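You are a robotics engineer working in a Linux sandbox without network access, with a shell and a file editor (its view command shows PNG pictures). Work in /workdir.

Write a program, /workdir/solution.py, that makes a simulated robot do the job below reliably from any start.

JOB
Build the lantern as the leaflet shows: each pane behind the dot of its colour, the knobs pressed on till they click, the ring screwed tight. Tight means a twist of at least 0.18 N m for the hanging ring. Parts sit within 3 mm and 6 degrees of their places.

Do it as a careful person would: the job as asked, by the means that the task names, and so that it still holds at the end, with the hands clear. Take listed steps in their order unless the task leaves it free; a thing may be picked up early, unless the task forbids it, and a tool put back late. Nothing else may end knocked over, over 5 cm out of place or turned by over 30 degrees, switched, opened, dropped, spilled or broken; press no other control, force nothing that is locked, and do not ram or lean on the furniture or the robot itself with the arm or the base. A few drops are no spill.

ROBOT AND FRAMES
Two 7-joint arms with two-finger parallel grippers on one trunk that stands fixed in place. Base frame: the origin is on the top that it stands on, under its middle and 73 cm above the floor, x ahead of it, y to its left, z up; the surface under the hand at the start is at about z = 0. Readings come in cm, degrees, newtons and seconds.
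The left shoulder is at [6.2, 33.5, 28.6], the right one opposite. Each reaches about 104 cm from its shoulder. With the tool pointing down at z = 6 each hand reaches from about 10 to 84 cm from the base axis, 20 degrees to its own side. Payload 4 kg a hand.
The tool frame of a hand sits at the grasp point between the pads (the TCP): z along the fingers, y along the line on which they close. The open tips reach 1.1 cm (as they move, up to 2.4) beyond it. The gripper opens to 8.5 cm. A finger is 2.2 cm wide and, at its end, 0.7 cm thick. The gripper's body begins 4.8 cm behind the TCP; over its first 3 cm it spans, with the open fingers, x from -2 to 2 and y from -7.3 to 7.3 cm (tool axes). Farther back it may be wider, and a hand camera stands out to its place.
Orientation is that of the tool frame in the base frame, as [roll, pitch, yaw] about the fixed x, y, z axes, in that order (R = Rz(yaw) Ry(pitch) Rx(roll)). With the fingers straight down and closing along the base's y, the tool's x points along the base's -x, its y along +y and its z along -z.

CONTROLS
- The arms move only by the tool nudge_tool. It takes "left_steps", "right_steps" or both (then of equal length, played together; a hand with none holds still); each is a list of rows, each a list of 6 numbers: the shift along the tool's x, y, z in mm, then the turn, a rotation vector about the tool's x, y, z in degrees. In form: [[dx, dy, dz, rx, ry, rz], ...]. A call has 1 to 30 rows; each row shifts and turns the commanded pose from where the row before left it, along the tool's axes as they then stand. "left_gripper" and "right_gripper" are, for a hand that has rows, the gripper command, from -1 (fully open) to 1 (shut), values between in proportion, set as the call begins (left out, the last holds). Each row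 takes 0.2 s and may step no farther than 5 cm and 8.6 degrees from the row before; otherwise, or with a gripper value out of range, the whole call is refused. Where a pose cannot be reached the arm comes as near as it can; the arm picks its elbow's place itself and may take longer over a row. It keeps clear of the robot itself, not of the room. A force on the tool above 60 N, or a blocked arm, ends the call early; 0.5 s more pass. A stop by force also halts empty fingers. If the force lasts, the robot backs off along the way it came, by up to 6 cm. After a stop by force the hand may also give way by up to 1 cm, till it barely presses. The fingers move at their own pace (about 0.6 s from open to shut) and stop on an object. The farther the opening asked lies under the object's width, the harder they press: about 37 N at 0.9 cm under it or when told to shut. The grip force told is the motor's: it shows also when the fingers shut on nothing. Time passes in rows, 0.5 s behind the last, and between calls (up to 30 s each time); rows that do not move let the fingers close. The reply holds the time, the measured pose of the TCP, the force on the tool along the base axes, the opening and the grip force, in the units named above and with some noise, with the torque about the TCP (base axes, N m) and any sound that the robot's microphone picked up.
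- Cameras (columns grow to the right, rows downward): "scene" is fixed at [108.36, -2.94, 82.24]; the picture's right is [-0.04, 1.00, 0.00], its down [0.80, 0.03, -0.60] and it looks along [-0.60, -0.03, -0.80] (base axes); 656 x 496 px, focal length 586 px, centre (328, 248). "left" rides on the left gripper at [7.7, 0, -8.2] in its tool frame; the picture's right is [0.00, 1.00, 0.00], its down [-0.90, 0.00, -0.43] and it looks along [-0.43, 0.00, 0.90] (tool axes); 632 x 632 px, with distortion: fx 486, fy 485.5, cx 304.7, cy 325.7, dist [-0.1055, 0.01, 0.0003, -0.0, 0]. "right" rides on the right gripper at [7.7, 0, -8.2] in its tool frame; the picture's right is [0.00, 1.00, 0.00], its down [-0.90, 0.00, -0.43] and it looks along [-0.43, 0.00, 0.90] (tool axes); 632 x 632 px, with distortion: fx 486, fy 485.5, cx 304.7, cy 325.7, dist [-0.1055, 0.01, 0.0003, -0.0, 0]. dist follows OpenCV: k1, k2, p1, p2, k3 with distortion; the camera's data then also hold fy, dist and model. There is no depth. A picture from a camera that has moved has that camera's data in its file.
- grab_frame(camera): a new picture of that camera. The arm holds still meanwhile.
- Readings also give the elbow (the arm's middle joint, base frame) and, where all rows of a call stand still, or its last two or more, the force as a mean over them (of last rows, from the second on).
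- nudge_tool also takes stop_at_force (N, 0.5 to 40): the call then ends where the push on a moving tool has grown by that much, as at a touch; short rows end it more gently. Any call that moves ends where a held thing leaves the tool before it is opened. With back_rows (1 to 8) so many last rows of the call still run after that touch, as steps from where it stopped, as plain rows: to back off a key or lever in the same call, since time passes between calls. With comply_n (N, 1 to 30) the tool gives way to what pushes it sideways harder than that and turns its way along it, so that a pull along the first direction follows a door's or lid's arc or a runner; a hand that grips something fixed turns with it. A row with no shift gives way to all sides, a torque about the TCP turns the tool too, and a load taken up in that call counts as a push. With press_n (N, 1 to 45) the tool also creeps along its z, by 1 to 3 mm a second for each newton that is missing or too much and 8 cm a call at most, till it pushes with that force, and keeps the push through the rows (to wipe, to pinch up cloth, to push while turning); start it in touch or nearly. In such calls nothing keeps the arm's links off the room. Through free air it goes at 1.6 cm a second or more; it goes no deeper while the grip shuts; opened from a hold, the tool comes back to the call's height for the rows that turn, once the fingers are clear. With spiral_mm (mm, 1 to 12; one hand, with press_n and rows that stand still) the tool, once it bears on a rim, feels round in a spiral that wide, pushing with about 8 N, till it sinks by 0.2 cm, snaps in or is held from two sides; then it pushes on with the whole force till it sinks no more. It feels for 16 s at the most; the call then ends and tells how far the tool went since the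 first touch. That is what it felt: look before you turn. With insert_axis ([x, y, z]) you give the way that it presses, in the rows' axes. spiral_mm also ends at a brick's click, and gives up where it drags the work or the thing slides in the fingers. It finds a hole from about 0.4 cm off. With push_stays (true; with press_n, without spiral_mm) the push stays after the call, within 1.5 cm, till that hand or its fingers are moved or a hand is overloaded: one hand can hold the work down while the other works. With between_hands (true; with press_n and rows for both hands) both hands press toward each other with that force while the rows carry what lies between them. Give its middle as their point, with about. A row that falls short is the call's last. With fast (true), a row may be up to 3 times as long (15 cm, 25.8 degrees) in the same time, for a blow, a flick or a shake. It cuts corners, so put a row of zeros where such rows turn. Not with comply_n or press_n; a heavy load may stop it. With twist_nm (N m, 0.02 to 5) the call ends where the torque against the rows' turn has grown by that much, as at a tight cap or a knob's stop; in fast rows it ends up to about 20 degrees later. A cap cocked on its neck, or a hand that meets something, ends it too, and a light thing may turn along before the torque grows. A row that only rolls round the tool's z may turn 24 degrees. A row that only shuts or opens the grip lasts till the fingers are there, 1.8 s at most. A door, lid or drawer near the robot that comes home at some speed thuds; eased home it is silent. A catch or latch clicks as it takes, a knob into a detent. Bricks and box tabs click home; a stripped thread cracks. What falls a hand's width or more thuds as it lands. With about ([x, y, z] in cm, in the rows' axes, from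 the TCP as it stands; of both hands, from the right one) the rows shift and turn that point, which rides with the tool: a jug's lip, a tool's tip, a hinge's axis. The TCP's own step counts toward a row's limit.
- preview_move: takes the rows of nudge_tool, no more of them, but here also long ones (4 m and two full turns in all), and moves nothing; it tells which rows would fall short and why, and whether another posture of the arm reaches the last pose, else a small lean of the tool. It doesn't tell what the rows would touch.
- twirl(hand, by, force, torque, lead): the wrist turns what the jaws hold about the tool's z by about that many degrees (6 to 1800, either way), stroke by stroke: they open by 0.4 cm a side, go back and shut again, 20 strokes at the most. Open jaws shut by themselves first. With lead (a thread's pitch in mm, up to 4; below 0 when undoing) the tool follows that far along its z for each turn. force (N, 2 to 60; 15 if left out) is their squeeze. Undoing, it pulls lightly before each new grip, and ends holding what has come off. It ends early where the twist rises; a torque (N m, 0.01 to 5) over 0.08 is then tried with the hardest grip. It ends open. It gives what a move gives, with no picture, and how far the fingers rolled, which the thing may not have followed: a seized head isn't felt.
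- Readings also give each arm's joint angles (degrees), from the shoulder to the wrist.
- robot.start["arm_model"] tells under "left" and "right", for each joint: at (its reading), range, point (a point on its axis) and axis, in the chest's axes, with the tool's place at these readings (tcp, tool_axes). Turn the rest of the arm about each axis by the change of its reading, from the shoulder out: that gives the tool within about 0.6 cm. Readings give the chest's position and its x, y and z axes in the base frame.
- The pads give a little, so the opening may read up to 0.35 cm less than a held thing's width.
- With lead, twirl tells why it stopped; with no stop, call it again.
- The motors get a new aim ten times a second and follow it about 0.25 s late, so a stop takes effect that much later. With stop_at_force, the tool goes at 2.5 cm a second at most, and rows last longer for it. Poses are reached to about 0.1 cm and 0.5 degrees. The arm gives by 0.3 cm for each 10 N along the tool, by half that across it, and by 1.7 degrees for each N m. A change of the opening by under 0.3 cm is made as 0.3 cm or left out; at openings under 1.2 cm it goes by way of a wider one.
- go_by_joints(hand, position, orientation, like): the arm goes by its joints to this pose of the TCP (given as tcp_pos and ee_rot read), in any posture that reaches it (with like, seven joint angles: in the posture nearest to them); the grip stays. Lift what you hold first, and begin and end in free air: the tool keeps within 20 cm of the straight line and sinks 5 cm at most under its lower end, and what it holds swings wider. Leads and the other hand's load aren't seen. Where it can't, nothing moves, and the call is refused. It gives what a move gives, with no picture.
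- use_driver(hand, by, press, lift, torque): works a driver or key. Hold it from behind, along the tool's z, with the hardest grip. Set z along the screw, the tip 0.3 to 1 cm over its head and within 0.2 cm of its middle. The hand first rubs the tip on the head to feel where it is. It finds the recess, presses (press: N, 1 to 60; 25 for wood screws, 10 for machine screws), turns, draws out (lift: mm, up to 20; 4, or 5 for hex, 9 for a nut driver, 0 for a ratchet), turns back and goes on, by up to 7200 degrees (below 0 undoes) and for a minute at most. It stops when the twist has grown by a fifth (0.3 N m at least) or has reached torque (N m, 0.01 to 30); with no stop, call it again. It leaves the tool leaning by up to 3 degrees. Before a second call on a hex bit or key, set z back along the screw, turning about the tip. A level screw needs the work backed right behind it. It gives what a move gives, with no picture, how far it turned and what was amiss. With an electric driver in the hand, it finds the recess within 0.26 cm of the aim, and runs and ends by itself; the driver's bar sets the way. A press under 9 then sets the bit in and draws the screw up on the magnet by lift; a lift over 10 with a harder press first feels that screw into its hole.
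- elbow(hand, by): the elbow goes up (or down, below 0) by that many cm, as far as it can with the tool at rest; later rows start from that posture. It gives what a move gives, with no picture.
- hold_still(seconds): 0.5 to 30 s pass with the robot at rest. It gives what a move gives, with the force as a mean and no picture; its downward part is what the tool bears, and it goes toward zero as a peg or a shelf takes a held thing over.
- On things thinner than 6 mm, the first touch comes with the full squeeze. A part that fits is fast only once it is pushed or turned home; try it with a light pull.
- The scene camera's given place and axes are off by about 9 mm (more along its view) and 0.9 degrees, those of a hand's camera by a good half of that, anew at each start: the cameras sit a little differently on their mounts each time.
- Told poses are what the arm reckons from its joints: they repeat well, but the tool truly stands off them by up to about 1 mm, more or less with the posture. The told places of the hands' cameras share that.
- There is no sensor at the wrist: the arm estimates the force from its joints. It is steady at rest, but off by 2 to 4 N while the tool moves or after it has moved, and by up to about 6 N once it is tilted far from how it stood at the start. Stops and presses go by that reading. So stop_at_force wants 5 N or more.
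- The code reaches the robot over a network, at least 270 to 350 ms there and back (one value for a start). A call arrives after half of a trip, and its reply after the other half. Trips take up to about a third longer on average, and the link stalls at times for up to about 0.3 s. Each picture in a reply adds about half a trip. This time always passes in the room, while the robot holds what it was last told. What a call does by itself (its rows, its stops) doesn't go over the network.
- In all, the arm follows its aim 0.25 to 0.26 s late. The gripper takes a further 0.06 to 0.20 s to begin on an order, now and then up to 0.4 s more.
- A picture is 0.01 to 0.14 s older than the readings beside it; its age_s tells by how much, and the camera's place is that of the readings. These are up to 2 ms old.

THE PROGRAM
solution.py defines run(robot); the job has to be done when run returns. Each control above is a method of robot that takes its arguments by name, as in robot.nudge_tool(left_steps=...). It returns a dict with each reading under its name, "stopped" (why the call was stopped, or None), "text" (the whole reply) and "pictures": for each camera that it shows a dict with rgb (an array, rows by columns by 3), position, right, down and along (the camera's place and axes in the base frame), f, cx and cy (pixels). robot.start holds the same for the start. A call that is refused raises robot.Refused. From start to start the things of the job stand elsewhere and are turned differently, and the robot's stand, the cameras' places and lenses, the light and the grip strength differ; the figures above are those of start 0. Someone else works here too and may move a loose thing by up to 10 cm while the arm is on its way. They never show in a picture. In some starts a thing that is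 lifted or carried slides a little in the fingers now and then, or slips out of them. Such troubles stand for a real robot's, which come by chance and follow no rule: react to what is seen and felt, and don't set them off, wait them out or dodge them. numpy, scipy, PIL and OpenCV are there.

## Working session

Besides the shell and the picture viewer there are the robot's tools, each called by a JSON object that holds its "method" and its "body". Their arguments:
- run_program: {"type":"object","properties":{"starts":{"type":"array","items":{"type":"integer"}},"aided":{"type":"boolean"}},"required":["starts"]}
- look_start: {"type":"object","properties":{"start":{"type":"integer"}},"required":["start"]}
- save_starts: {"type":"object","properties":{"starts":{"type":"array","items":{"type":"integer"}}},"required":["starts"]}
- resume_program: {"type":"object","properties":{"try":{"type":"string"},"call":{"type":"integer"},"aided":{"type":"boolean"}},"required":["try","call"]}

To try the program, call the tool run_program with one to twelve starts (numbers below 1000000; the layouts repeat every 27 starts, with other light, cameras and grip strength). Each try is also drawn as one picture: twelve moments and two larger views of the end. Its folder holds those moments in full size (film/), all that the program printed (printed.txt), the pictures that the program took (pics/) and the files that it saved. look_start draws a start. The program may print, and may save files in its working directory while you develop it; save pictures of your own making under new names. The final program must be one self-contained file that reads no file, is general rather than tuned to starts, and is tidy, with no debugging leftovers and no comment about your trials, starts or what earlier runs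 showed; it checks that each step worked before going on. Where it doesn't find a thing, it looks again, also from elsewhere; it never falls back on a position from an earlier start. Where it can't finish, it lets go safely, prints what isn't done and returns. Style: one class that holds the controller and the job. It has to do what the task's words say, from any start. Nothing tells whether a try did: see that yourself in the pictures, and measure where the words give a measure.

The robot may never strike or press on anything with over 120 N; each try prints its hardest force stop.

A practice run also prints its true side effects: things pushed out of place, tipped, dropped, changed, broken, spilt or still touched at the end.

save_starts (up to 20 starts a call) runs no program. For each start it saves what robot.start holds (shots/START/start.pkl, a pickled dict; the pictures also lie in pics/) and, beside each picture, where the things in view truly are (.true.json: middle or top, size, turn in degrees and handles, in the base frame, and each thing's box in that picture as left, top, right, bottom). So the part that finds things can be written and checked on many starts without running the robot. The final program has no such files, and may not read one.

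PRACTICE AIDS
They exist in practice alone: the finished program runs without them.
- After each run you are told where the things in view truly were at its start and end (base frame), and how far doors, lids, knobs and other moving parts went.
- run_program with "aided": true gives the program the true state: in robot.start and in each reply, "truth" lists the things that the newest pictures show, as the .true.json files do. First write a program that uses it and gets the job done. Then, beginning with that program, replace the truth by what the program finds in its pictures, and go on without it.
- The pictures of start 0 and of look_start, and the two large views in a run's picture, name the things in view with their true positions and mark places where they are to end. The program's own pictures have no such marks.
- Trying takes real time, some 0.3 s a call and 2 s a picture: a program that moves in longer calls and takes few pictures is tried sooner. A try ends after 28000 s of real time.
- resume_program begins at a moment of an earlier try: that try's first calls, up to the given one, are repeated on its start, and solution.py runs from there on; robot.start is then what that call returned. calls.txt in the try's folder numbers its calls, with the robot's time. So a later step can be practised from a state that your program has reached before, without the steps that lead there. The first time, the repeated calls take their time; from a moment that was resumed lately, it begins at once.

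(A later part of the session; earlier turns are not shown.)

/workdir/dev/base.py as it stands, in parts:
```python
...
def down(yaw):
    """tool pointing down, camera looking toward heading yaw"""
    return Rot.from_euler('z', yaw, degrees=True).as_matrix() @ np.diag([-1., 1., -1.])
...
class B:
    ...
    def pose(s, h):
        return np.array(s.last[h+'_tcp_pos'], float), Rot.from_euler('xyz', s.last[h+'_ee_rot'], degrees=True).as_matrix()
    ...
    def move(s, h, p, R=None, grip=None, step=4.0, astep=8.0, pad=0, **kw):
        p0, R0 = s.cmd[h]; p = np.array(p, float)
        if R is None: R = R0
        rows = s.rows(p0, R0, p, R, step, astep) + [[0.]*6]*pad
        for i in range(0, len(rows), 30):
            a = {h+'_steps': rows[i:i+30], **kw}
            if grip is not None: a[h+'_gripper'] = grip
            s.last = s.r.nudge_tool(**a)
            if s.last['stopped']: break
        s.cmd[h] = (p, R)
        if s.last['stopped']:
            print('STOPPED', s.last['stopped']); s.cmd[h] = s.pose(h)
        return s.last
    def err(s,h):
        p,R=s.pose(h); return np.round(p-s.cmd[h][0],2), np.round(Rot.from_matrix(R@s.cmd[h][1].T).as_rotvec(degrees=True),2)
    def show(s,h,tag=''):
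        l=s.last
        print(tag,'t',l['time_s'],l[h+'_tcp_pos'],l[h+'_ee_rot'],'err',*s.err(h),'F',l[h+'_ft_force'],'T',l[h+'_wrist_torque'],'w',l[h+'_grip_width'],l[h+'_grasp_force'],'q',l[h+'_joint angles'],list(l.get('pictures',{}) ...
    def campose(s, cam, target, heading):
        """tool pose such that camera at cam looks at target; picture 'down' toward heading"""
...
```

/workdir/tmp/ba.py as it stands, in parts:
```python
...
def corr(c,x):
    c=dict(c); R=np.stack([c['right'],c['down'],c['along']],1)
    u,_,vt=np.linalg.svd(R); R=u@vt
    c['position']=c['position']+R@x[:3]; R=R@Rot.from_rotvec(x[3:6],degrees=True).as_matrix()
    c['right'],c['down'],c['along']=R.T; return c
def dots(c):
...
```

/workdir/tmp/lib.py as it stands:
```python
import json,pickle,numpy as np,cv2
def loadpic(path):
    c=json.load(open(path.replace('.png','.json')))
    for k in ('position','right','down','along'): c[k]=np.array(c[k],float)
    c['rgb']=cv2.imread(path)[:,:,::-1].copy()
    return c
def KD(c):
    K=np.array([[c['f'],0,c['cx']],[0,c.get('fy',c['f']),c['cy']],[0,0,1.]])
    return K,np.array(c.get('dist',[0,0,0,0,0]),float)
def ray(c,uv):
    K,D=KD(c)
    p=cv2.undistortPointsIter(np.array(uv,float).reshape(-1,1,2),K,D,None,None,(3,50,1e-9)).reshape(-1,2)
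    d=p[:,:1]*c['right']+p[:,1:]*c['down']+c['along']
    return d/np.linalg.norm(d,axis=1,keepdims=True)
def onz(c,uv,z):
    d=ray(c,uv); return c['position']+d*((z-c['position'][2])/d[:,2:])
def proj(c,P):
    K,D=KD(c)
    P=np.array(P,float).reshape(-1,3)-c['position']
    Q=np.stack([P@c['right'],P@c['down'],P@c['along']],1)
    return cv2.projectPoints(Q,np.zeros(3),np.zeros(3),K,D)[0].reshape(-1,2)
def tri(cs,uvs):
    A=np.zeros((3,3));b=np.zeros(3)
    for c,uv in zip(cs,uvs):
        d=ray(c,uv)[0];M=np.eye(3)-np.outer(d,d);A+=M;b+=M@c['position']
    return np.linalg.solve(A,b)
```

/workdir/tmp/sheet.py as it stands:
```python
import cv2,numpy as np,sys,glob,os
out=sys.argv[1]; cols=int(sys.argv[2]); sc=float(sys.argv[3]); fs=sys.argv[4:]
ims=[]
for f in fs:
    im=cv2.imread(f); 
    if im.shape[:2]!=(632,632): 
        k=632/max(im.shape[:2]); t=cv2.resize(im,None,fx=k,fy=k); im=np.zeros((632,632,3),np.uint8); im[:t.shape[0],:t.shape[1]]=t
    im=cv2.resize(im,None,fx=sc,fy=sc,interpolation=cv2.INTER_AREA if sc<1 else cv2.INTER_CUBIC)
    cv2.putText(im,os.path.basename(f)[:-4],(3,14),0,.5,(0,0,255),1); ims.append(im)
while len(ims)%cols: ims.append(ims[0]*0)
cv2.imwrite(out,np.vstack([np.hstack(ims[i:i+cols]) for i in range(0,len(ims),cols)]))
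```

```bash
cd /workdir; python3 - <<'E'
s=open('dev/base.py').read()
s=s.replace("""        if s.last['stopped']:
            print""","""        e=s.err(h)
        if np.abs(e[0]).max()>0.6 or np.abs(e[1]).max()>2: print('SHORT',e,s.last['text'][-300:]); s.cmd[h]=s.pose(h)
        if s.last['stopped']:
            print""")
s+='''
    def view(b,h,tgt,d,elev,head,tag='',grip=None):
        tgt=np.array(tgt,float)
        a=np.array([math.cos(math.radians(head))*math.cos(math.radians(elev)),math.sin(math.radians(head))*math.cos(math.radians(elev)),-math.sin(math.radians(elev))])
        p,R=b.campose(tgt-a*d,tgt,head)
        b.move(h,p,R,grip=grip,pad=1); b.show(h,tag)
        return b.r.grab_frame(camera=h)
'''
open('dev/base.py','w').write(s)
E
cat > dev/e3.py <<'E'
def run(robot):
    b=B(robot); view=b.view
    b.move('right',[50,-40,38],down(-30))
    F=[48,-1.6,6]
    view('left',F,42,80,20,'a')
    view('left',F,28,88,50,'b')
    view('left',F,40,88,110,'c')
    view('left',F,27,80,170,'d')
    view('left',F,38,55,200,'e')
    view('left',[48,-1.6,9],26,30,240,'f')
    view('left',[48,-1.6,10],30,8,270,'g')
    b.move('left',[45,20,30],down(200))
    b.move('left',[40,20,30],down(135))
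    view('left',[37.1,14.4,4],19,35,170,'stick')
    b.move('left',[40,20,25],down(170))
    view('left',[28,6,1],19,80,200,'ring')
    view('left',[28,6,1],21,60,260,'ring')
    b.move('left',[32,25,20],down(180))
    view('left',[14,14.6,5],27,25,205,'roof')
    b.move('left',[32,25,25],down(180))
    view('left',[14,14.6,5],26,75,150,'roof')
    b.move('left',[36,22,25],down(90))
    for g in (-1,-.5,0,.5,1):
        b.move('left',[50,5,30],down(30),grip=g,pad=4); b.show('left','grip %s'%g); robot.grab_frame(camera='left')
    b.move('left',[45,0,35],down(0),grip=-.3)
    view('right',[45,0,42],28,10,90,'gripper side') if 0 else None
    b.move('right',[45,-30,40],down(-90))
    b.move('left',[40,25,38],down(30))
    view('right',F,42,80,-20,'a')
    view('right',F,28,88,-70,'b')
    view('right',F,40,88,-130,'c')
    view('right',F,27,80,-190,'d')
    view('right',F,36,50,-230,'e')
    b.move('right',[60,-22,30],down(-160))
    view('right',[66,-23,6],30,70,-135,'panes')
    view('right',[66,-23,6],30,70,-45,'panes')
    view('right',[70,-12,6],25,65,-100,'knobs')
E
cat dev/base.py dev/e3.py > solution.py
```

```text
(no output)
```

{"method": "run_program", "body": {"starts": [24]}}

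```text
start 24: the program ran to its end; ended at 96 s after 61 calls; force stops 0; side effects: none; picture: runs/006_start24/film.png
truly, at the start (base frame, cm): lantern frame middle [48.0, -1.6, 7.6], turned 19.0 degrees; lantern candlestick middle [37.1, 14.4, 4.6], turned -78.0 degrees; drip pan middle [40.9, 22.3, 1.4], turned 62.0 degrees; lantern candle middle [29.6, 10.0, 3.3], turned 135.0 degrees; red lantern pane middle [65.3, -18.4, 6.8], turned 135.0 degrees; yellow lantern pane middle [66.1, -27.5, 6.8], turned 135.0 degrees; green lantern pane middle [67.3, -12.2, 6.8], turned 135.0 degrees; blue lantern pane middle [72.3, -25.5, 6.8], turned 135.0 degrees; red lantern pane middle [57.1, -26.6, 6.8], turned 135.0 degrees; yellow lantern pane middle [74.3, -19.3, 6.8], turned 135.0 degrees; green lantern pane middle [59.1, -20.4, 6.8], turned 135.0 degrees; blue lantern pane middle [64.1, -33.7, 6.8], turned 135.0 degrees; lantern roof middle [14.0, 14.6, 5.0], turned -132.0 degrees; lantern crown middle [23.8, 40.0, 0.9], turned -22.0 degrees; smoke hood middle [30.4, 23.3, 1.4], turned -121.0 degrees; acorn knob middle [67.4, -6.5, 1.5], turned -84.0 degrees
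truly, at the end (base frame, cm): lantern frame middle [48.0, -1.6, 7.6], turned 19.0 degrees; lantern candlestick middle [37.1, 14.4, 4.6], turned -78.0 degrees; drip pan middle [40.9, 22.3, 1.4], turned 62.0 degrees; lantern candle middle [29.6, 10.0, 3.3], turned 135.0 degrees; red lantern pane middle [65.3, -18.4, 6.8], turned 135.0 degrees; yellow lantern pane middle [66.1, -27.5, 6.8], turned 135.0 degrees; green lantern pane middle [67.3, -12.2, 6.8], turned 135.0 degrees; blue lantern pane middle [72.3, -25.5, 6.8], turned 135.0 degrees; red lantern pane middle [57.1, -26.6, 6.8], turned 135.0 degrees; yellow lantern pane middle [74.3, -19.3, 6.8], turned 135.0 degrees; green lantern pane middle [59.1, -20.4, 6.8], turned 135.0 degrees; blue lantern pane middle [64.1, -33.7, 6.8], turned 135.0 degrees; lantern roof middle [14.0, 14.6, 5.0], turned -132.0 degrees; lantern crown middle [23.8, 40.0, 0.9], turned -22.0 degrees; smoke hood middle [30.4, 23.3, 1.4], turned -121.0 degrees; acorn knob middle [67.4, -6.5, 1.5], turned -84.0 degrees
] err [-0.32  0.5  -0.14] [-0.14  0.03  1.5 ] F [0.9, -1.1, 0.7] T [0.1, 0.08, -0.1] w 4.23 0.0 q [175.3, -51.2, 94.1, 70.8, 51.7, 98.8, 80.7] []
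grip 0.5 t 59.8 [49.68, 5.5, 29.85] [-179.9, -0.1, -148.5] err [-0.32  0.5  -0.15] [-0.14  0.03  1.5 ] F [0.9, -1.0, 0.8] T [0.1, 0.07, -0.11] w 2.13 0.1 q [175.3, -51.2, 94.1, 70.8, 51.7, 98.8, 80.7] []
grip 1 t 62.3 [49.68, 5.5, 29.85] [-179.9, -0.1, -148.5] err [-0.32  0.5  -0.15] [-0.14  0.03  1.5 ] F [0.9, -1.1, 0.7] T [0.11, 0.07, -0.11] w 0.0 26.0 q [175.3, -51.2, 94.1, 70.8, 51.7, 98.8, 80.7] []
SHORT (array([ 4.63,  5.36, -4.94]), array([-0.17, -0.15, 30.7 ])) rip_width: 8.5
right_grasp_force: 0.0
right_joint angles: [-45.3, 29.9, -65.8, 70.0, 27.3, 95.9, 135.8]
right_elbow: [19.7, -48.19, 65.41]
left joints allow a turn about the tool's z of: [90.0, -250.0]
chest position: [0.0, 0.01, 28.58]
chest axes: [[1.0, 0.0, 0.0], [0.0, 1.0, 0.0], [0.0, 0.0, 1.0]]
a t 71.7 [46.03, -0.86, 37.35] [-179.8, -15.3, 160.0] err [-0.03  0.03 -0.05] [-0.26 -0.14  0.05] F [-1.2, -0.2, 2.8] T [0.06, -0.02, 0.03] w 8.5 0.1 q [12.4, 45.9, -61.8, 43.4, 25.7, 110.3, 103.8] []
b t 74.5 [48.96, -4.24, 23.33] [179.8, -23.5, 110.1] err [-0.    0.   -0.06] [ 0.05 -0.18  0.02] F [0.6, 1.0, 0.8] T [-0.07, 0.06, 0.09] w 8.5 0.0 q [-11.1, 43.2, -57.9, 82.4, 14.4, 64.4, 68.7] []
c t 77.6 [46.39, -3.42, 35.39] [-180.0, -23.7, 50.1] err [-0.07  0.01  0.01] [ 0.14 -0.12  0.1 ] F [0.2, 1.2, 0.3] T [-0.1, 0.06, -0.01] w 8.5 0.1 q [-2.6, 14.3, -43.7, 90.4, 6.1, 55.9, 9.5] []
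d t 80.8 [47.41, -1.49, 22.63] [179.8, -15.6, -9.9] err [-0.06  0.02  0.  ] [-0.2  -0.05  0.05] F [-0.3, 1.7, 1.3] T [-0.17, 0.24, -0.05] w 8.5 0.1 q [35.1, 27.3, -14.4, 89.4, 23.5, 57.8, -69.0] []
e t 83.7 [56.76, -12.06, 27.56] [179.9, 14.5, -50.1] err [-0.   -0.02 -0.  ] [-0.05  0.09 -0.07] F [0.8, 0.9, 2.4] T [0.0, 0.04, 0.11] w 8.5 0.0 q [9.5, 39.8, -12.0, 57.4, -5.9, 88.7, -68.8] []
panes t 88.5 [68.4, -20.56, 25.26] [179.7, -5.7, 45.1] err [ 0.01  0.05 -0.03] [-0.08 -0.34  0.07] F [-0.3, 1.7, 0.8] T [-0.15, -0.03, -0.03] w 8.5 0.1 q [-0.8, 47.6, -28.5, 48.7, 18.5, 82.3, 25.1] []
panes t 92.4 [63.58, -20.62, 25.26] [179.9, -5.6, 135.0] err [-0.03 -0.01 -0.03] [ 0.13 -0.01 -0.01] F [0.7, 1.8, 0.4] T [-0.23, 0.13, 0.13] w 8.5 0.0 q [-7.0, 50.8, -47.2, 50.0, 29.3, 91.8, 107.6] []
knobs t 95.2 [70.46, -9.08, 20.32] [-179.9, -0.5, 80.1] err [-0.05  0.02 -0.07] [0.  0.1 0.1] F [0.6, -0.5, 1.7] T [0.12, 0.06, 0.11] w 8.5 0.0 q [15.5, 64.7, -31.0, 20.3, 27.6, 97.3, 54.2] []
```

```bash
cd /workdir; R=$(ls -d runs/*start24 | tail -1); cut -c1-250 $R/printed.txt | head -14; ls $R/pics/*.png | xargs -n1 basename | tr '\n' ' '
```

```text
a t 3.6 [46.09, -2.27, 37.42] [-180.0, -15.6, -160.3] err [0.03 0.04 0.02] [-0.03  0.08 -0.3 ] F [-0.3, -0.9, -0.8] T [0.03, -0.09, -0.01] w 8.5 0.0 q [28.4, 41.2, -17.2, 37.5, -2.7, 110.1, 117.3] []
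b t 5.8 [49.76, 0.63, 23.4] [-180.0, -23.7, -130.2] err [-0.05  0.08  0.01] [-0.14  0.12 -0.2 ] F [1.4, -0.1, -0.8] T [-0.08, 0.09, -0.19] w 8.5 0.0 q [16.9, 40.2, -13.4, 67.8, -14.8, 78.5, 106.3] []
c t 8.9 [47.19, 0.63, 35.4] [179.9, -23.6, -70.1] err [ 0.01 -0.02  0.02] [-0.11  0.06 -0.14] F [-0.3, 0.0, 0.2] T [-0.21, -0.09, -0.13] w 8.5 0.0 q [27.5, 15.8, -2.0, 83.9, -16.5, 63.0, 46.0] []
d t 11.9 [47.45, -1.5, 22.65] [-179.8, -15.4, -10.0] err [-0.02  0.01  0.02] [0.21 0.08 0.05] F [-1.0, -2.3, 1.3] T [0.29, -0.34, -0.17] w 8.5 0.1 q [56.0, 26.7, 16.9, 90.0, 0.9, 51.2, -32.2] []
e t 14.8 [60.07, 2.86, 30.31] [-179.9, 9.4, 20.0] err [-0.01  0.06  0.  ] [ 0.12 -0.04 -0.02] F [0.0, -1.1, -1.6] T [0.03, -0.18, -0.14] w 8.5 0.1 q [27.3, 57.2, 12.4, 15.2, -18.0, 114.7, -46.5] []
f t 17.6 [53.76, 8.43, 19.66] [179.8, 34.4, 59.9] err [-0.    0.05  0.06] [-0.01 -0.18  0.01] F [-0.3, -0.7, -0.7] T [-0.28, 0.0, -0.16] w 8.5 0.1 q [14.0, 43.6, 8.8, 72.8, -37.8, 81.7, -55.1] []
g t 20.0 [48.05, 17.09, 16.17] [179.6, 56.5, 89.5] err [0.05 0.07 0.1 ] [-0.02 -0.22 -0.17] F [-1.0, -1.0, -0.4] T [-0.38, 0.01, 0.05] w 8.5 0.1 q [-10.0, 40.7, 5.0, 109.4, -63.2, 70.2, -29.9] []
stick t 28.5 [41.9, 13.58, 11.52] [-179.7, 29.3, -9.9] err [ 0.05  0.02 -0.03] [ 0.23 -0.23 -0.05] F [0.5, 0.6, -1.2] T [-0.08, 0.1, -0.04] w 8.5 0.1 q [24.5, 46.3, 2.0, 81.1, -7.5, 81.5, -9.8] []
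ring t 33.2 [26.25, 5.38, 9.74] [-179.9, -15.7, 19.8] err [ 0.06  0.04 -0.01] [ 0.15 -0.14 -0.17] F [-0.2, -1.2, 0.4] T [0.15, -0.14, -0.11] w 8.5 0.0 q [93.6, 26.9, 34.3, 126.9, 1.7, 28.3, -83.8] []
ring t 36.2 [28.43, 8.21, 11.63] [179.9, 4.7, 80.1] err [0.05 0.06 0.02] [-0.23 -0.06  0.11] F [0.6, -1.8, -0.3] T [0.25, 0.01, -0.15] w 8.5 0.1 q [71.9, 21.4, 35.6, 126.8, -28.2, 36.5, -95.7] []
roof t 41.9 [26.16, 20.24, 15.02] [179.8, 39.4, 24.9] err [0.09 0.01 0.04] [-0.11 -0.14  0.03] F [0.8, 0.7, -3.1] T [-0.36, 0.43, 0.06] w 8.5 0.1 q [30.4, 32.4, 33.4, 117.8, -30.8, 77.3, -1.7] []
roof t 46.6 [14.52, 14.36, 20.58] [180.0, -10.8, -30.0] err [-0.05  0.09 -0.07] [-0.14 -0.25  0.  ] F [0.4, -0.7, 0.6] T [0.12, 0.04, 0.0] w 8.5 0.0 q [69.1, -12.5, -6.2, 138.8, 8.8, 46.4, -50.8] []
grip -1 t 52.2 [49.69, 5.46, 29.85] [-180.0, -0.2, -148.6] err [-0.31  0.46 -0.15] [-0.1   0.17  1.4 ] F [1.0, -1.1, 0.5] T [0.1, 0.09, -0.1] w 8.5 0.0 q [175.4, -51.2, 94.1, 70.6, 51.8, 98.9, 80.8] []
grip -0.5 t 54.9 [49.68, 5.5, 29.86] [-179.9, -0.1, -148.5] err [-0.32  0.5  -0.14] [-0.14  0.03  1.5 ] F [0.9, -1.1, 0.6] T [0.11, 0.07, -0.12] w 6.44 0.0 q [175.3, -51.2, 94.1, 70.8, 51.7, 98.8, 80.7] []
000_left.png 000_right.png 000_scene.png 003_left.png 006_left.png 008_left.png 011_left.png 013_left.png 016_left.png 018_left.png 023_left.png 027_left.png 030_left.png 034_left.png 037_left.png 041_left.png 044_left.png 046_left.png 048_left.png 051_left.png 057_right.png 060_right.png 063_right.png 065_right.png 068_right.png 071_right.png 074_right.png 077_right.png 
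```

```bash
cd /workdir/tmp; cat > ba2.py <<'E'
from ba import *
P='../runs/006_start24/pics/'
for hand,names in (('left',('003','006','008','011','013','016')),('right',('057','060','063','065','068'))):
    cs=[loadpic(P+n+f'_{hand}.png') for n in names]
    obs=[]
    import ba
    for i,c in enumerate(cs):
        hsv=cv2.cvtColor(c['rgb'],cv2.COLOR_RGB2HSV); H,S,V=[hsv[...,j].astype(int) for j in range(3)]
        for n,m in dict(r=(H<6)|(H>170),y=(H>17)&(H<30),g=(H>55)&(H<85),b=(H>100)&(H<125)).items():
            k,lab,st,cen=cv2.connectedComponentsWithStats((m&(S>105)&(V>50)).astype(np.uint8))
            for j in range(1,k):
                if 50<st[j,4]<600:
                    ys,xs=np.nonzero(lab==j); cov=np.cov(xs,ys); fill=st[j,4]/(4*np.pi*np.sqrt(np.linalg.det(cov)))
                    if fill<0.985: continue
                    uv=cen[j]
                    p=onz(c,uv,1.5)[0]-[48,-1.6,0]; r=np.hypot(*p[:2]); an=np.degrees(np.arctan2(p[1],p[0]))-19
                    kk=round((an-22.5)/45)
                    d=ray(c,uv)[0]; dist=(1.5-c['position'][2])/d[2]; ca=d@c['along']
                    area=st[j,4]*(dist/486)**2*ca**3/abs(d[2])
                    if abs(r-7.5)<1 and abs(an-22.5-45*kk)<6 and area>.7: obs.append((i,kk%8,uv,n,round(2*np.sqrt(area/np.pi),2)))
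    print([(o[0],o[1],o[3],float(o[4])) for o in obs])
    def res(x,obs):
        cc=[corr(c,x) for c in cs]; o=[]
        for i,k,uv,*_ in obs:
            a=np.radians(x[8]+22.5+45*k); o.append(proj(cc[i],[x[6]+x[9]*np.cos(a),x[7]+x[9]*np.sin(a),x[10]])[0]-uv)
        return np.ravel(o)
    x=least_squares(res,[0]*6+[48,-1.6,19,7.6,0.8],args=(obs,),loss='soft_l1',f_scale=.3)
    print(x.x.round(3).tolist()); print(x.fun.reshape(-1,2).round(1).tolist())
    print(np.sqrt(np.diag(np.linalg.inv(x.jac.T@x.jac))).round(3)*.3)
    np.save(f'cal24{hand}.npy',x.x)
E
python3 ba2.py; cd ..; P=runs/006_start24/pics; python3 tmp/sheet.py tmp/s.png 3 1 $P/{018,023,027,034,046,051}_left.png
```

```text
[(0, 6, 'g', 1.11), (0, 7, 'b', 1.19), (1, 4, 'r', 1.26), (1, 0, 'r', 1.24), (2, 1, 'y', 1.35), (3, 1, 'y', 1.32), (4, 7, 'b', 1.28), (5, 0, 'r', 1.27), (5, 2, 'g', 1.17), (5, 7, 'b', 1.25)]
[-0.755, 0.64, -0.968, -0.198, -0.157, 0.062, 48.009, -1.656, 19.142, 7.692, 1.798]
[[-0.2, 0.1], [0.0, 0.1], [0.1, 0.1], [0.0, -0.3], [0.1, -0.3], [-0.5, 0.2], [0.2, -0.0], [0.0, -0.1], [0.1, 0.1], [-0.0, 0.0]]
[0.0519 0.063  0.1821 0.0876 0.0801 0.2238 0.0129 0.0147 0.2298 0.051
 0.0627]
[(0, 0, 'r', 1.2), (0, 5, 'y', 1.38), (0, 2, 'g', 1.18), (0, 6, 'g', 1.15), (0, 3, 'b', 1.27), (0, 7, 'b', 1.23), (1, 0, 'r', 1.24), (1, 4, 'r', 1.31), (1, 1, 'y', 1.34), (1, 5, 'y', 1.34), (1, 2, 'g', 1.2), (1, 6, 'g', 1.23), (1, 3, 'b', 1.27), (1, 7, 'b', 1.25), (2, 0, 'r', 1.24), (2, 4, 'r', 1.3), (2, 1, 'y', 1.36), (2, 5, 'y', 1.37), (2, 2, 'g', 1.18), (2, 6, 'g', 1.2), (2, 7, 'b', 1.23), (2, 3, 'b', 1.27), (3, 0, 'r', 1.27), (3, 4, 'r', 1.29), (3, 5, 'y', 1.32), (3, 1, 'y', 1.36), (3, 6, 'g', 1.23), (3, 2, 'g', 1.2), (3, 7, 'b', 1.26), (3, 3, 'b', 1.25), (4, 5, 'y', 1.31), (4, 6, 'g', 1.25), (4, 7, 'b', 1.3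)]
[0.102, 0.265, 0.147, 0.34, 0.032, -0.473, 47.974, -1.562, 19.592, 7.7, 1.877]
[[-0.2, -0.1], [-0.3, -0.0], [-0.2, -0.0], [-0.1, 0.1], [-0.1, 0.0], [-0.1, 0.1], [0.0, 0.1], [0.1, 0.1], [0.0, -0.1], [0.4, -0.3], [0.0, 0.0], [0.0, -0.0], [-0.0, 0.0], [0.1, -0.0], [-0.0, 0.0], [0.2, 0.0], [0.0, 0.1], [-0.0, -0.0], [0.1, -0.0], [0.2, -0.1], [0.1, 0.0], [0.1, 0.1], [-0.2, -0.0], [-0.2, 0.1], [-0.5, 0.1], [-0.2, 0.2], [-0.0, -0.1], [-0.1, 0.1], [-0.1, -0.1], [-0.1, -0.1], [1.1, 0.3], [0.5, -0.1], [0.5, -0.1]]
[0.0321 0.0306 0.1281 0.0447 0.0456 0.7821 0.0063 0.006  0.7821 0.0297
 0.0321]
```

View /workdir/tmp/s.png

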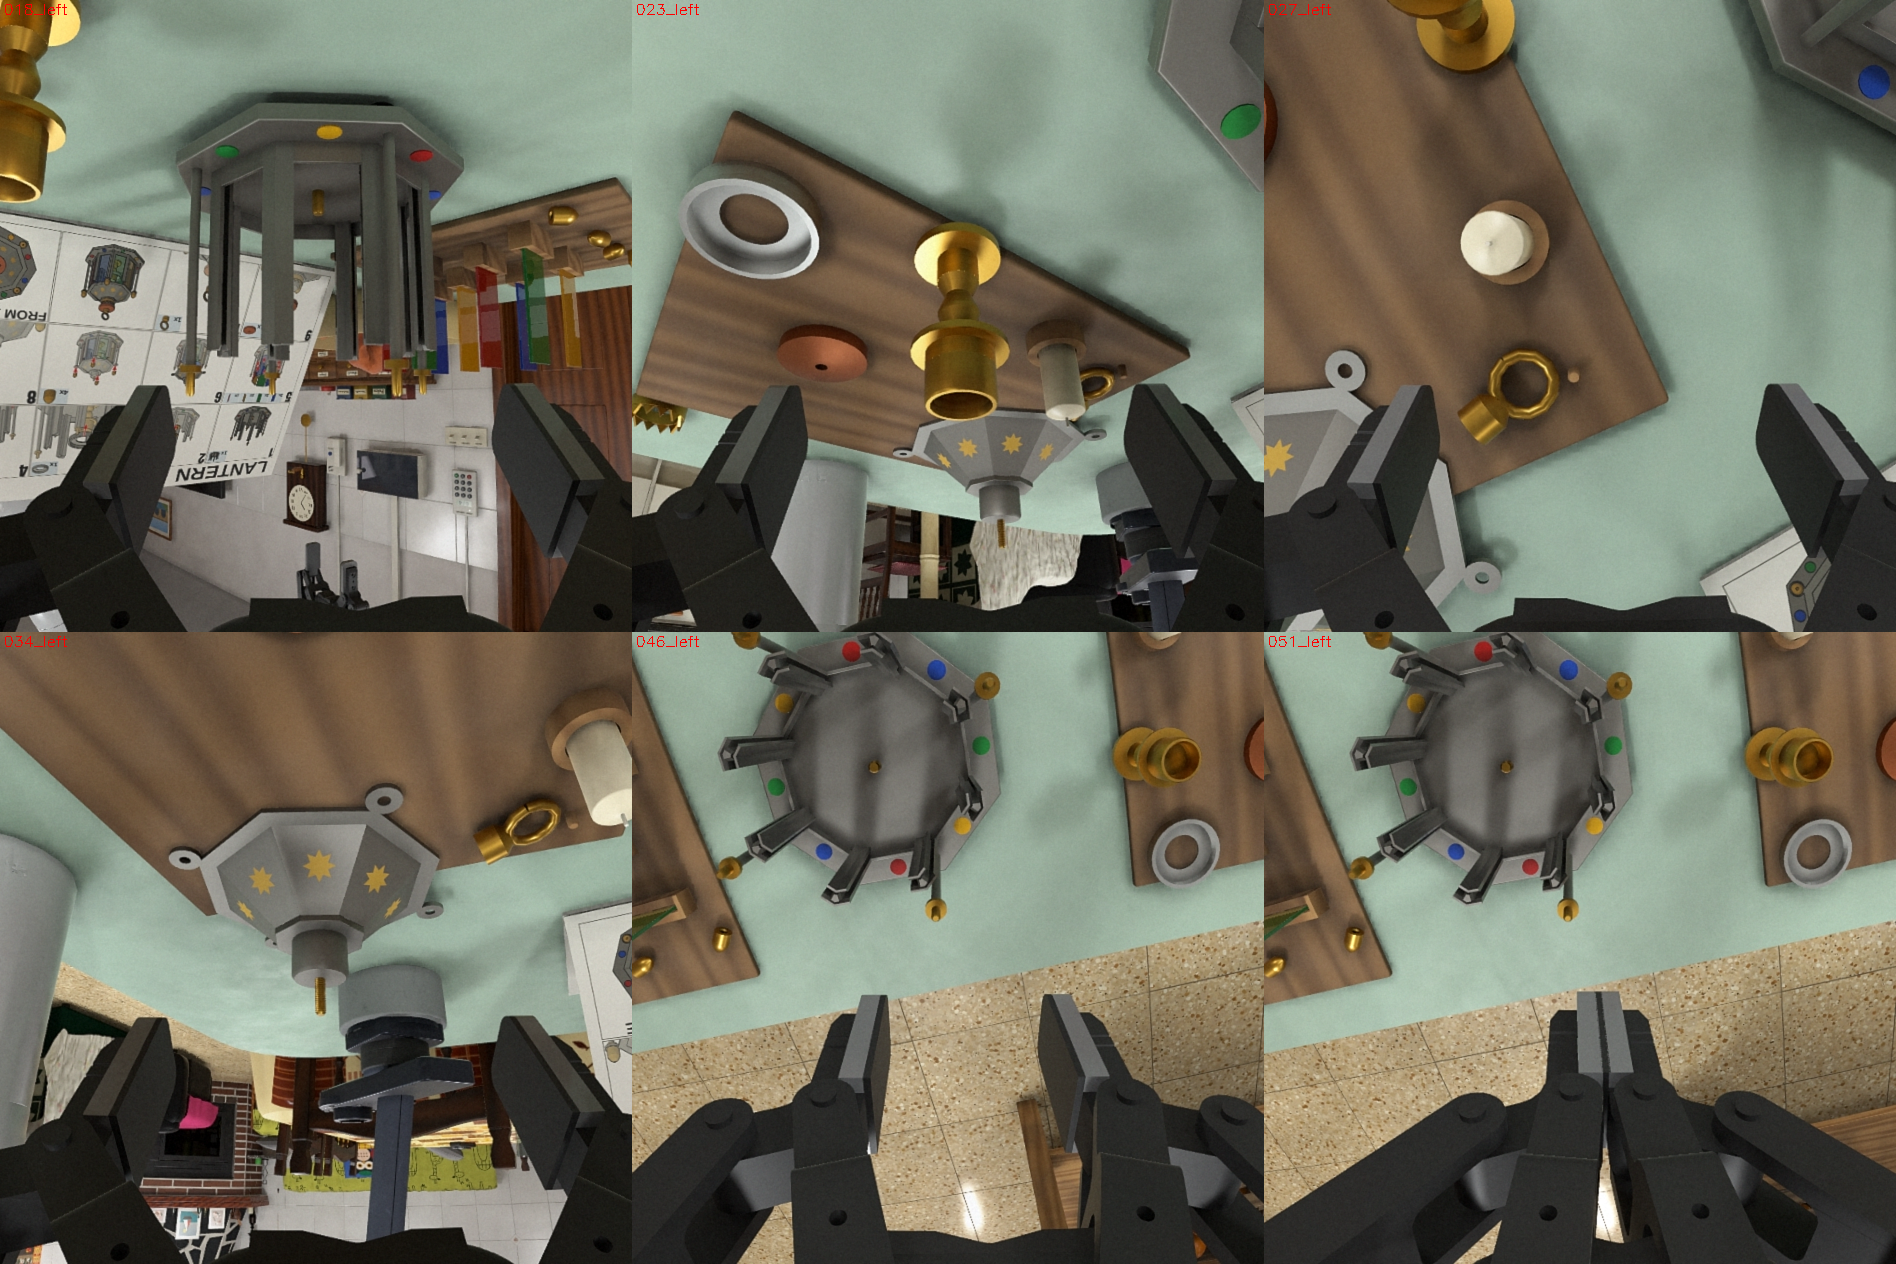

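```bash
cd /workdir/tmp; cat > rect.py <<'E'
from ba import *
def rect(c,o,u,v,ur,vr,ppc=80,g=0.7,step=0.5):
    U,V=np.meshgrid(np.arange(ur[0],ur[1],1/ppc),np.arange(vr[1],vr[0],-1/ppc))
    Pw=np.array(o,float)+U[...,None]*np.array(u)+V[...,None]*np.array(v)
    uv=proj(c,Pw.reshape(-1,3)).reshape(*U.shape,2).astype(np.float32)
    im=cv2.remap(c['rgb'][:,:,::-1].copy(),uv[...,0],uv[...,1],cv2.INTER_CUBIC)
    im=(255*(im/255.)**g).astype(np.uint8); ov=im.copy()
    for a in np.arange(np.ceil(ur[0]/step)*step,ur[1],step):
        x=int(round((a-ur[0])*ppc)); cv2.line(ov,(x,0),(x,9999),(255,0,0) if a%1 else (0,0,255))
        if a%1==0: cv2.putText(im,f'{a:g}',(x+2,12),0,.45,(0,0,255),1); cv2.putText(ov,f'{a:g}',(x+2,12),0,.45,(0,0,255),1)
    for a in np.arange(np.ceil(vr[0]/step)*step,vr[1],step):
        y=int(round((vr[1]-a)*ppc)); cv2.line(ov,(0,y),(9999,y),(255,0,0) if a%1 else (0,0,255))
        if a%1==0: cv2.putText(im,f'{a:g}',(2,y-2),0,.45,(0,0,255),1); cv2.putText(ov,f'{a:g}',(2,y-2),0,.45,(0,0,255),1)
    return cv2.addWeighted(im,.7,ov,.3,0)
def side(c,o,ur,vr,**k):
    d=np.array(o,float)-c['position']; d[2]=0; d/=np.linalg.norm(d)
    return rect(c,o,[d[1],-d[0],0],[0,0,1],ur,vr,**k)
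def cat(ims,f='s.png'):
    H=max(i.shape[0] for i in ims); cv2.imwrite(f,np.hstack([np.pad(i,((0,H-i.shape[0]),(0,4),(0,0))) for i in ims]))
x24=np.load('cal24left.npy'); x24r=np.load('cal24right.npy')
def L24(n): return corr(loadpic(f'../runs/006_start24/pics/{n}_left.png'),x24)
def R24(n): return corr(loadpic(f'../runs/006_start24/pics/{n}_right.png'),x24r)
E
cat > m1.py <<'E'
from rect import *
c=L24('018'); F=np.array([48.0,-1.62,0]); 
def pol(r,a): return F+r*np.array([np.cos(np.radians(a+19.2)),np.sin(np.radians(a+19.2)),0])
# pin tips in picture 018 and from above
t=R24('060'); 
cat([side(L24('023'),[37.1,14.4,0.8],(-2.5,2.5),(-1,9),ppc=90), side(L24('034'),[14.0,14.6,0.8],(-3.5,3.5),(2,10),ppc=90), side(c,F,(-1.5,1.5),(0,5),ppc=90)])
E
python3 m1.py
```

```text
(no output)
```

View /workdir/tmp/s.png

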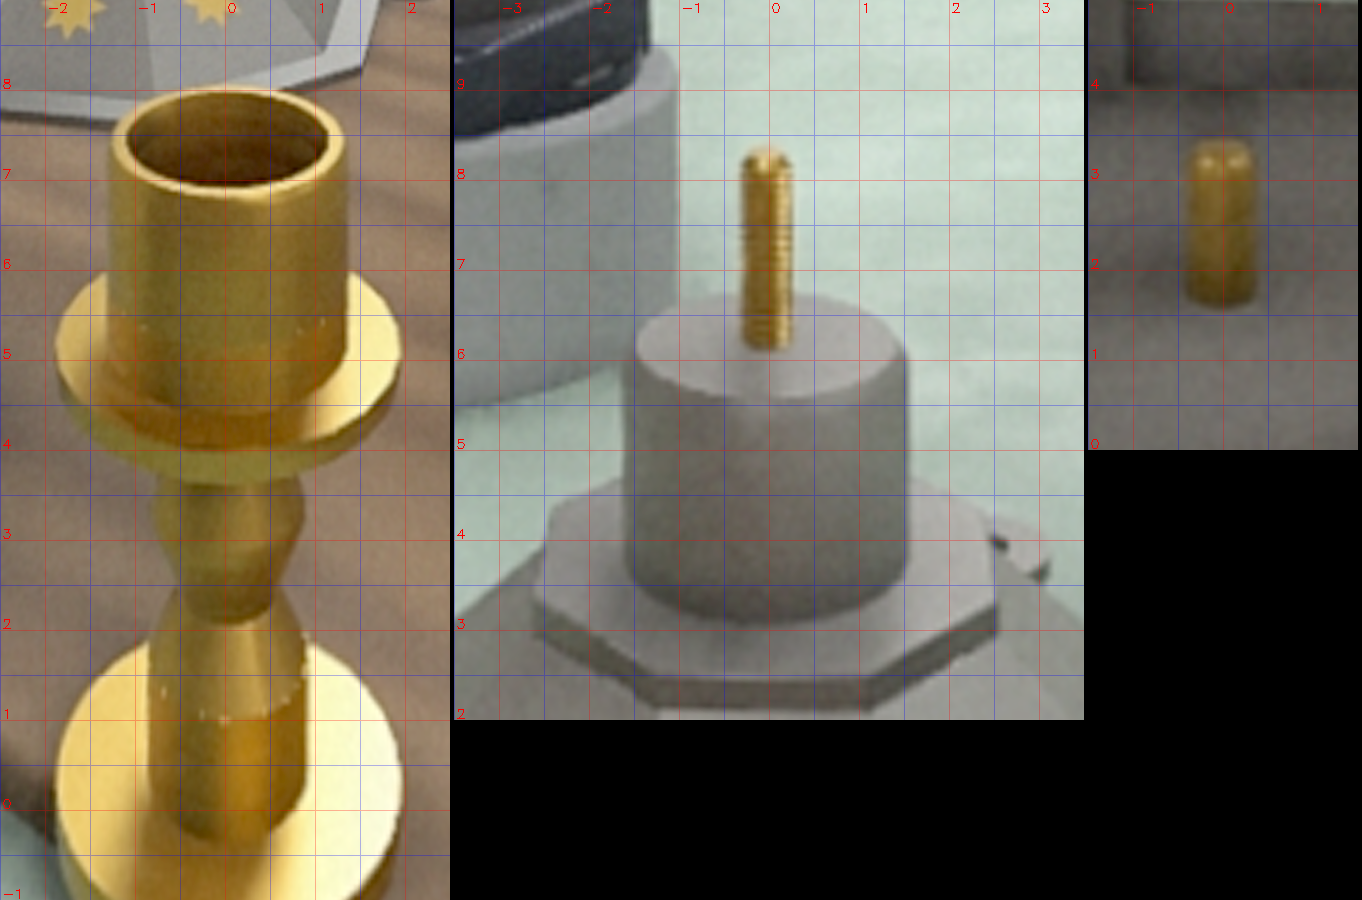

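```bash
cd /workdir/tmp; cat > m2.py <<'E'
from rect import *
c=L24('018'); F=np.array([48.0,-1.62,0]); 
def pol(r,a): return F+r*np.array([np.cos(np.radians(a+19.2)),np.sin(np.radians(a+19.2)),0])
t=R24('060'); t2=L24('006'); t3=L24('011')
e=lambda a: np.array([np.cos(np.radians(a+19.2)),np.sin(np.radians(a+19.2)),0])
print(c['position'])
cat([side(c,pol(8.0,135),(-1.2,1.2),(10,16),ppc=110),side(c,pol(8.0,45),(-1.2,1.2),(10,16),ppc=110), side(c,pol(6,90),(-1.5,1.5),(10,16),ppc=110),
 rect(t2,F+[0,0,13],e(22.5+90),e(22.5+180),(3.5,9),(-4,4),ppc=110)])
E
python3 m2.py
```

```text
[47.36699823 28.84236934 14.9877046 ]
```

View /workdir/tmp/s.png

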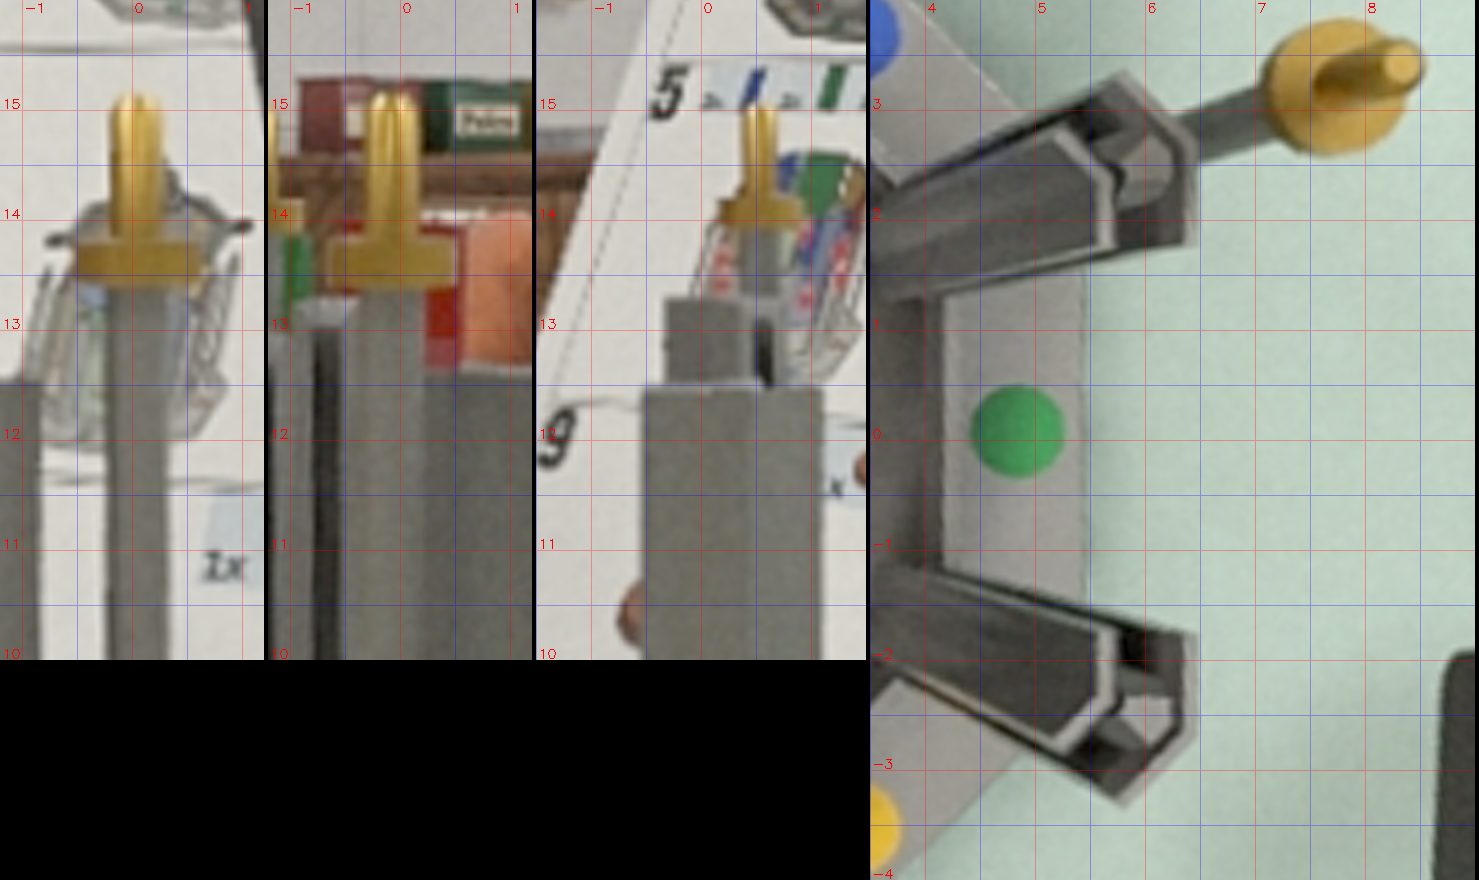

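```bash
cd /workdir/tmp; cat > m3.py <<'E'
from rect import *
e=lambda a: np.array([np.cos(np.radians(a)),np.sin(np.radians(a)),0])
c=L24('037'); print(c['position'])
a=-132+45
cat([rect(c,[14,14.6,1.05],e(a),e(a+90),(-9,9),(-9,9),ppc=60), rect(L24('027'),[26.5,5.5,1.4],e(0),e(90),(-3,3),(-3,3),ppc=120)])
# stars by triangulation
cs=[L24('037'),L24('034'),L24('023')]
S=[]
for c in cs:
    hsv=cv2.cvtColor(c['rgb'],cv2.COLOR_RGB2HSV); H,Sa,V=[hsv[...,j].astype(int) for j in range(3)]
    k,lab,st,cen=cv2.connectedComponentsWithStats(((H>12)&(H<30)&(Sa>75)&(V>90)).astype(np.uint8))
    o={}
    for j in range(1,k):
        p=onz(c,cen[j],2.6)[0]-[14,14.6,0]; r=np.hypot(*p[:2])
        if 60<st[j,4]<900 and 3.5<r<5.8: o[round((np.degrees(np.arctan2(p[1],p[0]))+132-22.5)/45)%8]=cen[j]
    S.append(o)
for k in range(8):
    cc=[(c,o[k]) for c,o in zip(cs,S) if k in o]
    if len(cc)>1:
        p=tri(*zip(*cc))-[14,14.6,.8]; print(k,len(cc),np.hypot(*p[:2]).round(2),(np.degrees(np.arctan2(p[1],p[0]))+132).round(1),p.round(2))
E
python3 m3.py
```

```text
[19.84706032 12.2200808  31.02928096]
1 3 4.44 67.4 [ 1.9  -4.01  1.68]
2 3 4.39 112.3 [ 4.13 -1.48  1.7 ]
3 3 4.35 157.6 [3.92 1.88 1.7 ]
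4 3 4.33 203.1 [1.4 4.1 1.7]
5 2 4.36 248.8 [-1.96  3.89  1.68]
```

View /workdir/tmp/s.png

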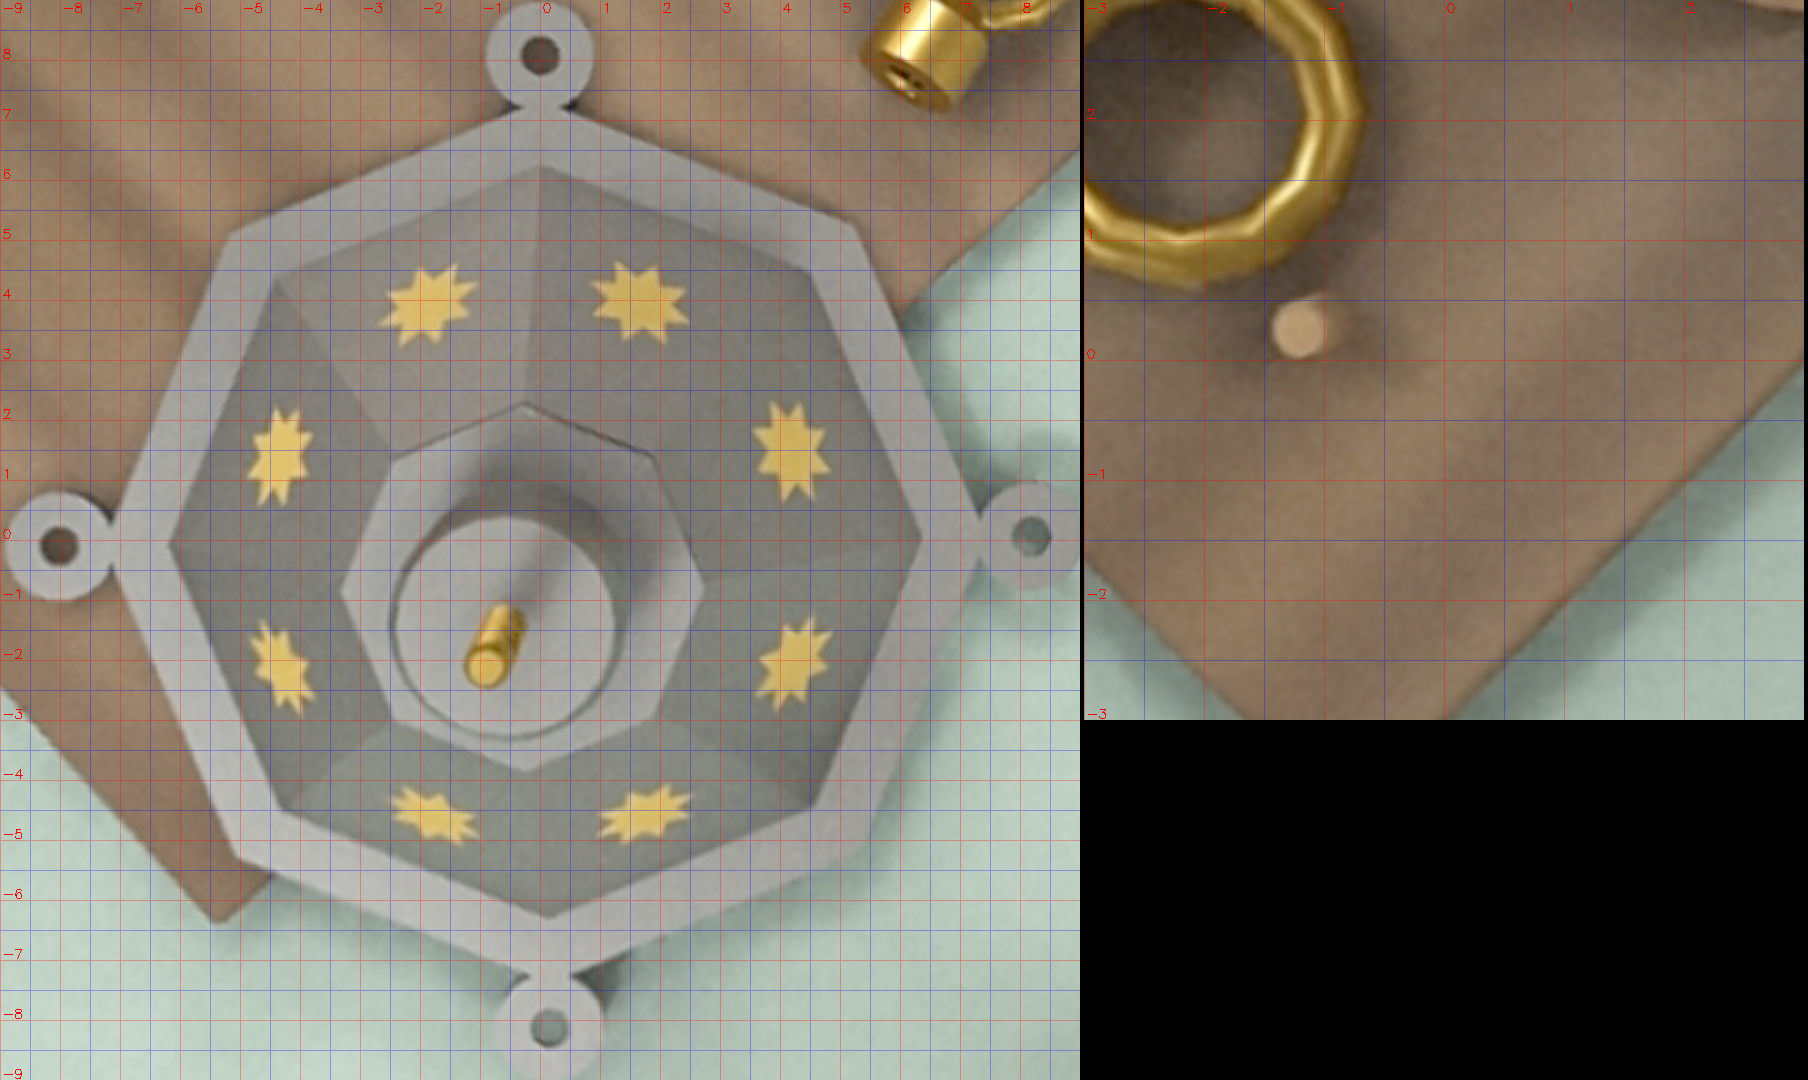

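```bash
cd /workdir/tmp; cat > m4.py <<'E'
from rect import *
e=lambda a: np.array([np.cos(np.radians(a)),np.sin(np.radians(a)),0])
c=L24('027'); o=onz(c,[(245,400)],1.4)[0]; 
a=onz(c,[(260,384),(215,425)],1.4); ang=np.degrees(np.arctan2(*(a[0]-a[1])[1::-1])); print(a,ang)
k=R24('077'); 
cat([rect(c,o,e(ang-90),e(ang),(-2,2),(-2.5,2.5),ppc=120), rect(k,[67.4,-6.5,1.55],e(0),e(90),(-1.5,1.5),(-1.5,1.5),ppc=150), side(L24('023'),[30.4,23.3,.8],(-3,3),(-1.5,3),ppc=80),  side(L24('023'),[29.6,10,.8],(-2,2),(-1,6.5),ppc=80)],'s.png')
x0=np.load('cal0.npy'); x0[2]=-0.2-0.75; 
from ba import dots
P='../runs/005_start0/pics/'
cs=[loadpic(P+n+'_left.png') for n in ('003','006','008','011','013','016')]; obs=[]
for i,c in enumerate(cs):
    for n,uv,a in dots(c):
        p=onz(c,uv,1.8)[0]-[43,-3.7,0]; r=np.hypot(*p[:2]); an=np.degrees(np.arctan2(p[1],p[0]))+46; k=round((an-22.5)/45)
        if abs(r-7.6)<1 and abs(an-22.5-45*k)<6: obs.append((i,k%8,uv))
def res(x):
    cc=[corr(c,x) for c in cs]
    return np.ravel([proj(cc[i],[x[6]+7.7*np.cos(np.radians(x[8]+22.5+45*k)),x[7]+7.7*np.sin(np.radians(x[8]+22.5+45*k)),1.84])[0]-uv for i,k,uv in obs])
x0=least_squares(res,[0]*6+[43,-3.7,-46]).x; print(x0.round(2)); np.save('cal0.npy',x0)
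def L0(n): return corr(loadpic(P+n+'_left.png'),x0)
A=cv2.imread('s.png')
cat([side(L0('035'),[31.5,25.5,.8],(-2.5,2.5),(-2,3.5),ppc=90),rect(L0('033'),[31.5,25.5,1.8],e(0),e(90),(-2.5,2.5),(-2.5,2.5),ppc=90),rect(L0('030'),[40.7,22.2,1.9],e(0),e(90),(-3.2,3.2),(-3.2,3.2),ppc=80),rect(L0('033'),[24.5,31.1,2.0],e(0),e(90),(-2,2),(-3,3),ppc=90)])
Bm=cv2.imread('s.png'); W=max(A.shape[1],Bm.shape[1]); cv2.imwrite('s.png',np.vstack([np.pad(i,((0,4),(0,W-i.shape[1]),(0,0))) for i in (A,Bm)]))
E
python3 m4.py
```

```text
[[24.31906188  7.55613621  1.4       ]
 [21.96639633  8.76650517  1.4       ]] -27.224328609960615
[-3.000e-02 -2.400e-01 -1.070e+00  2.200e-01  1.000e-02  8.000e-02
  4.302e+01 -3.720e+00 -4.619e+01]
```

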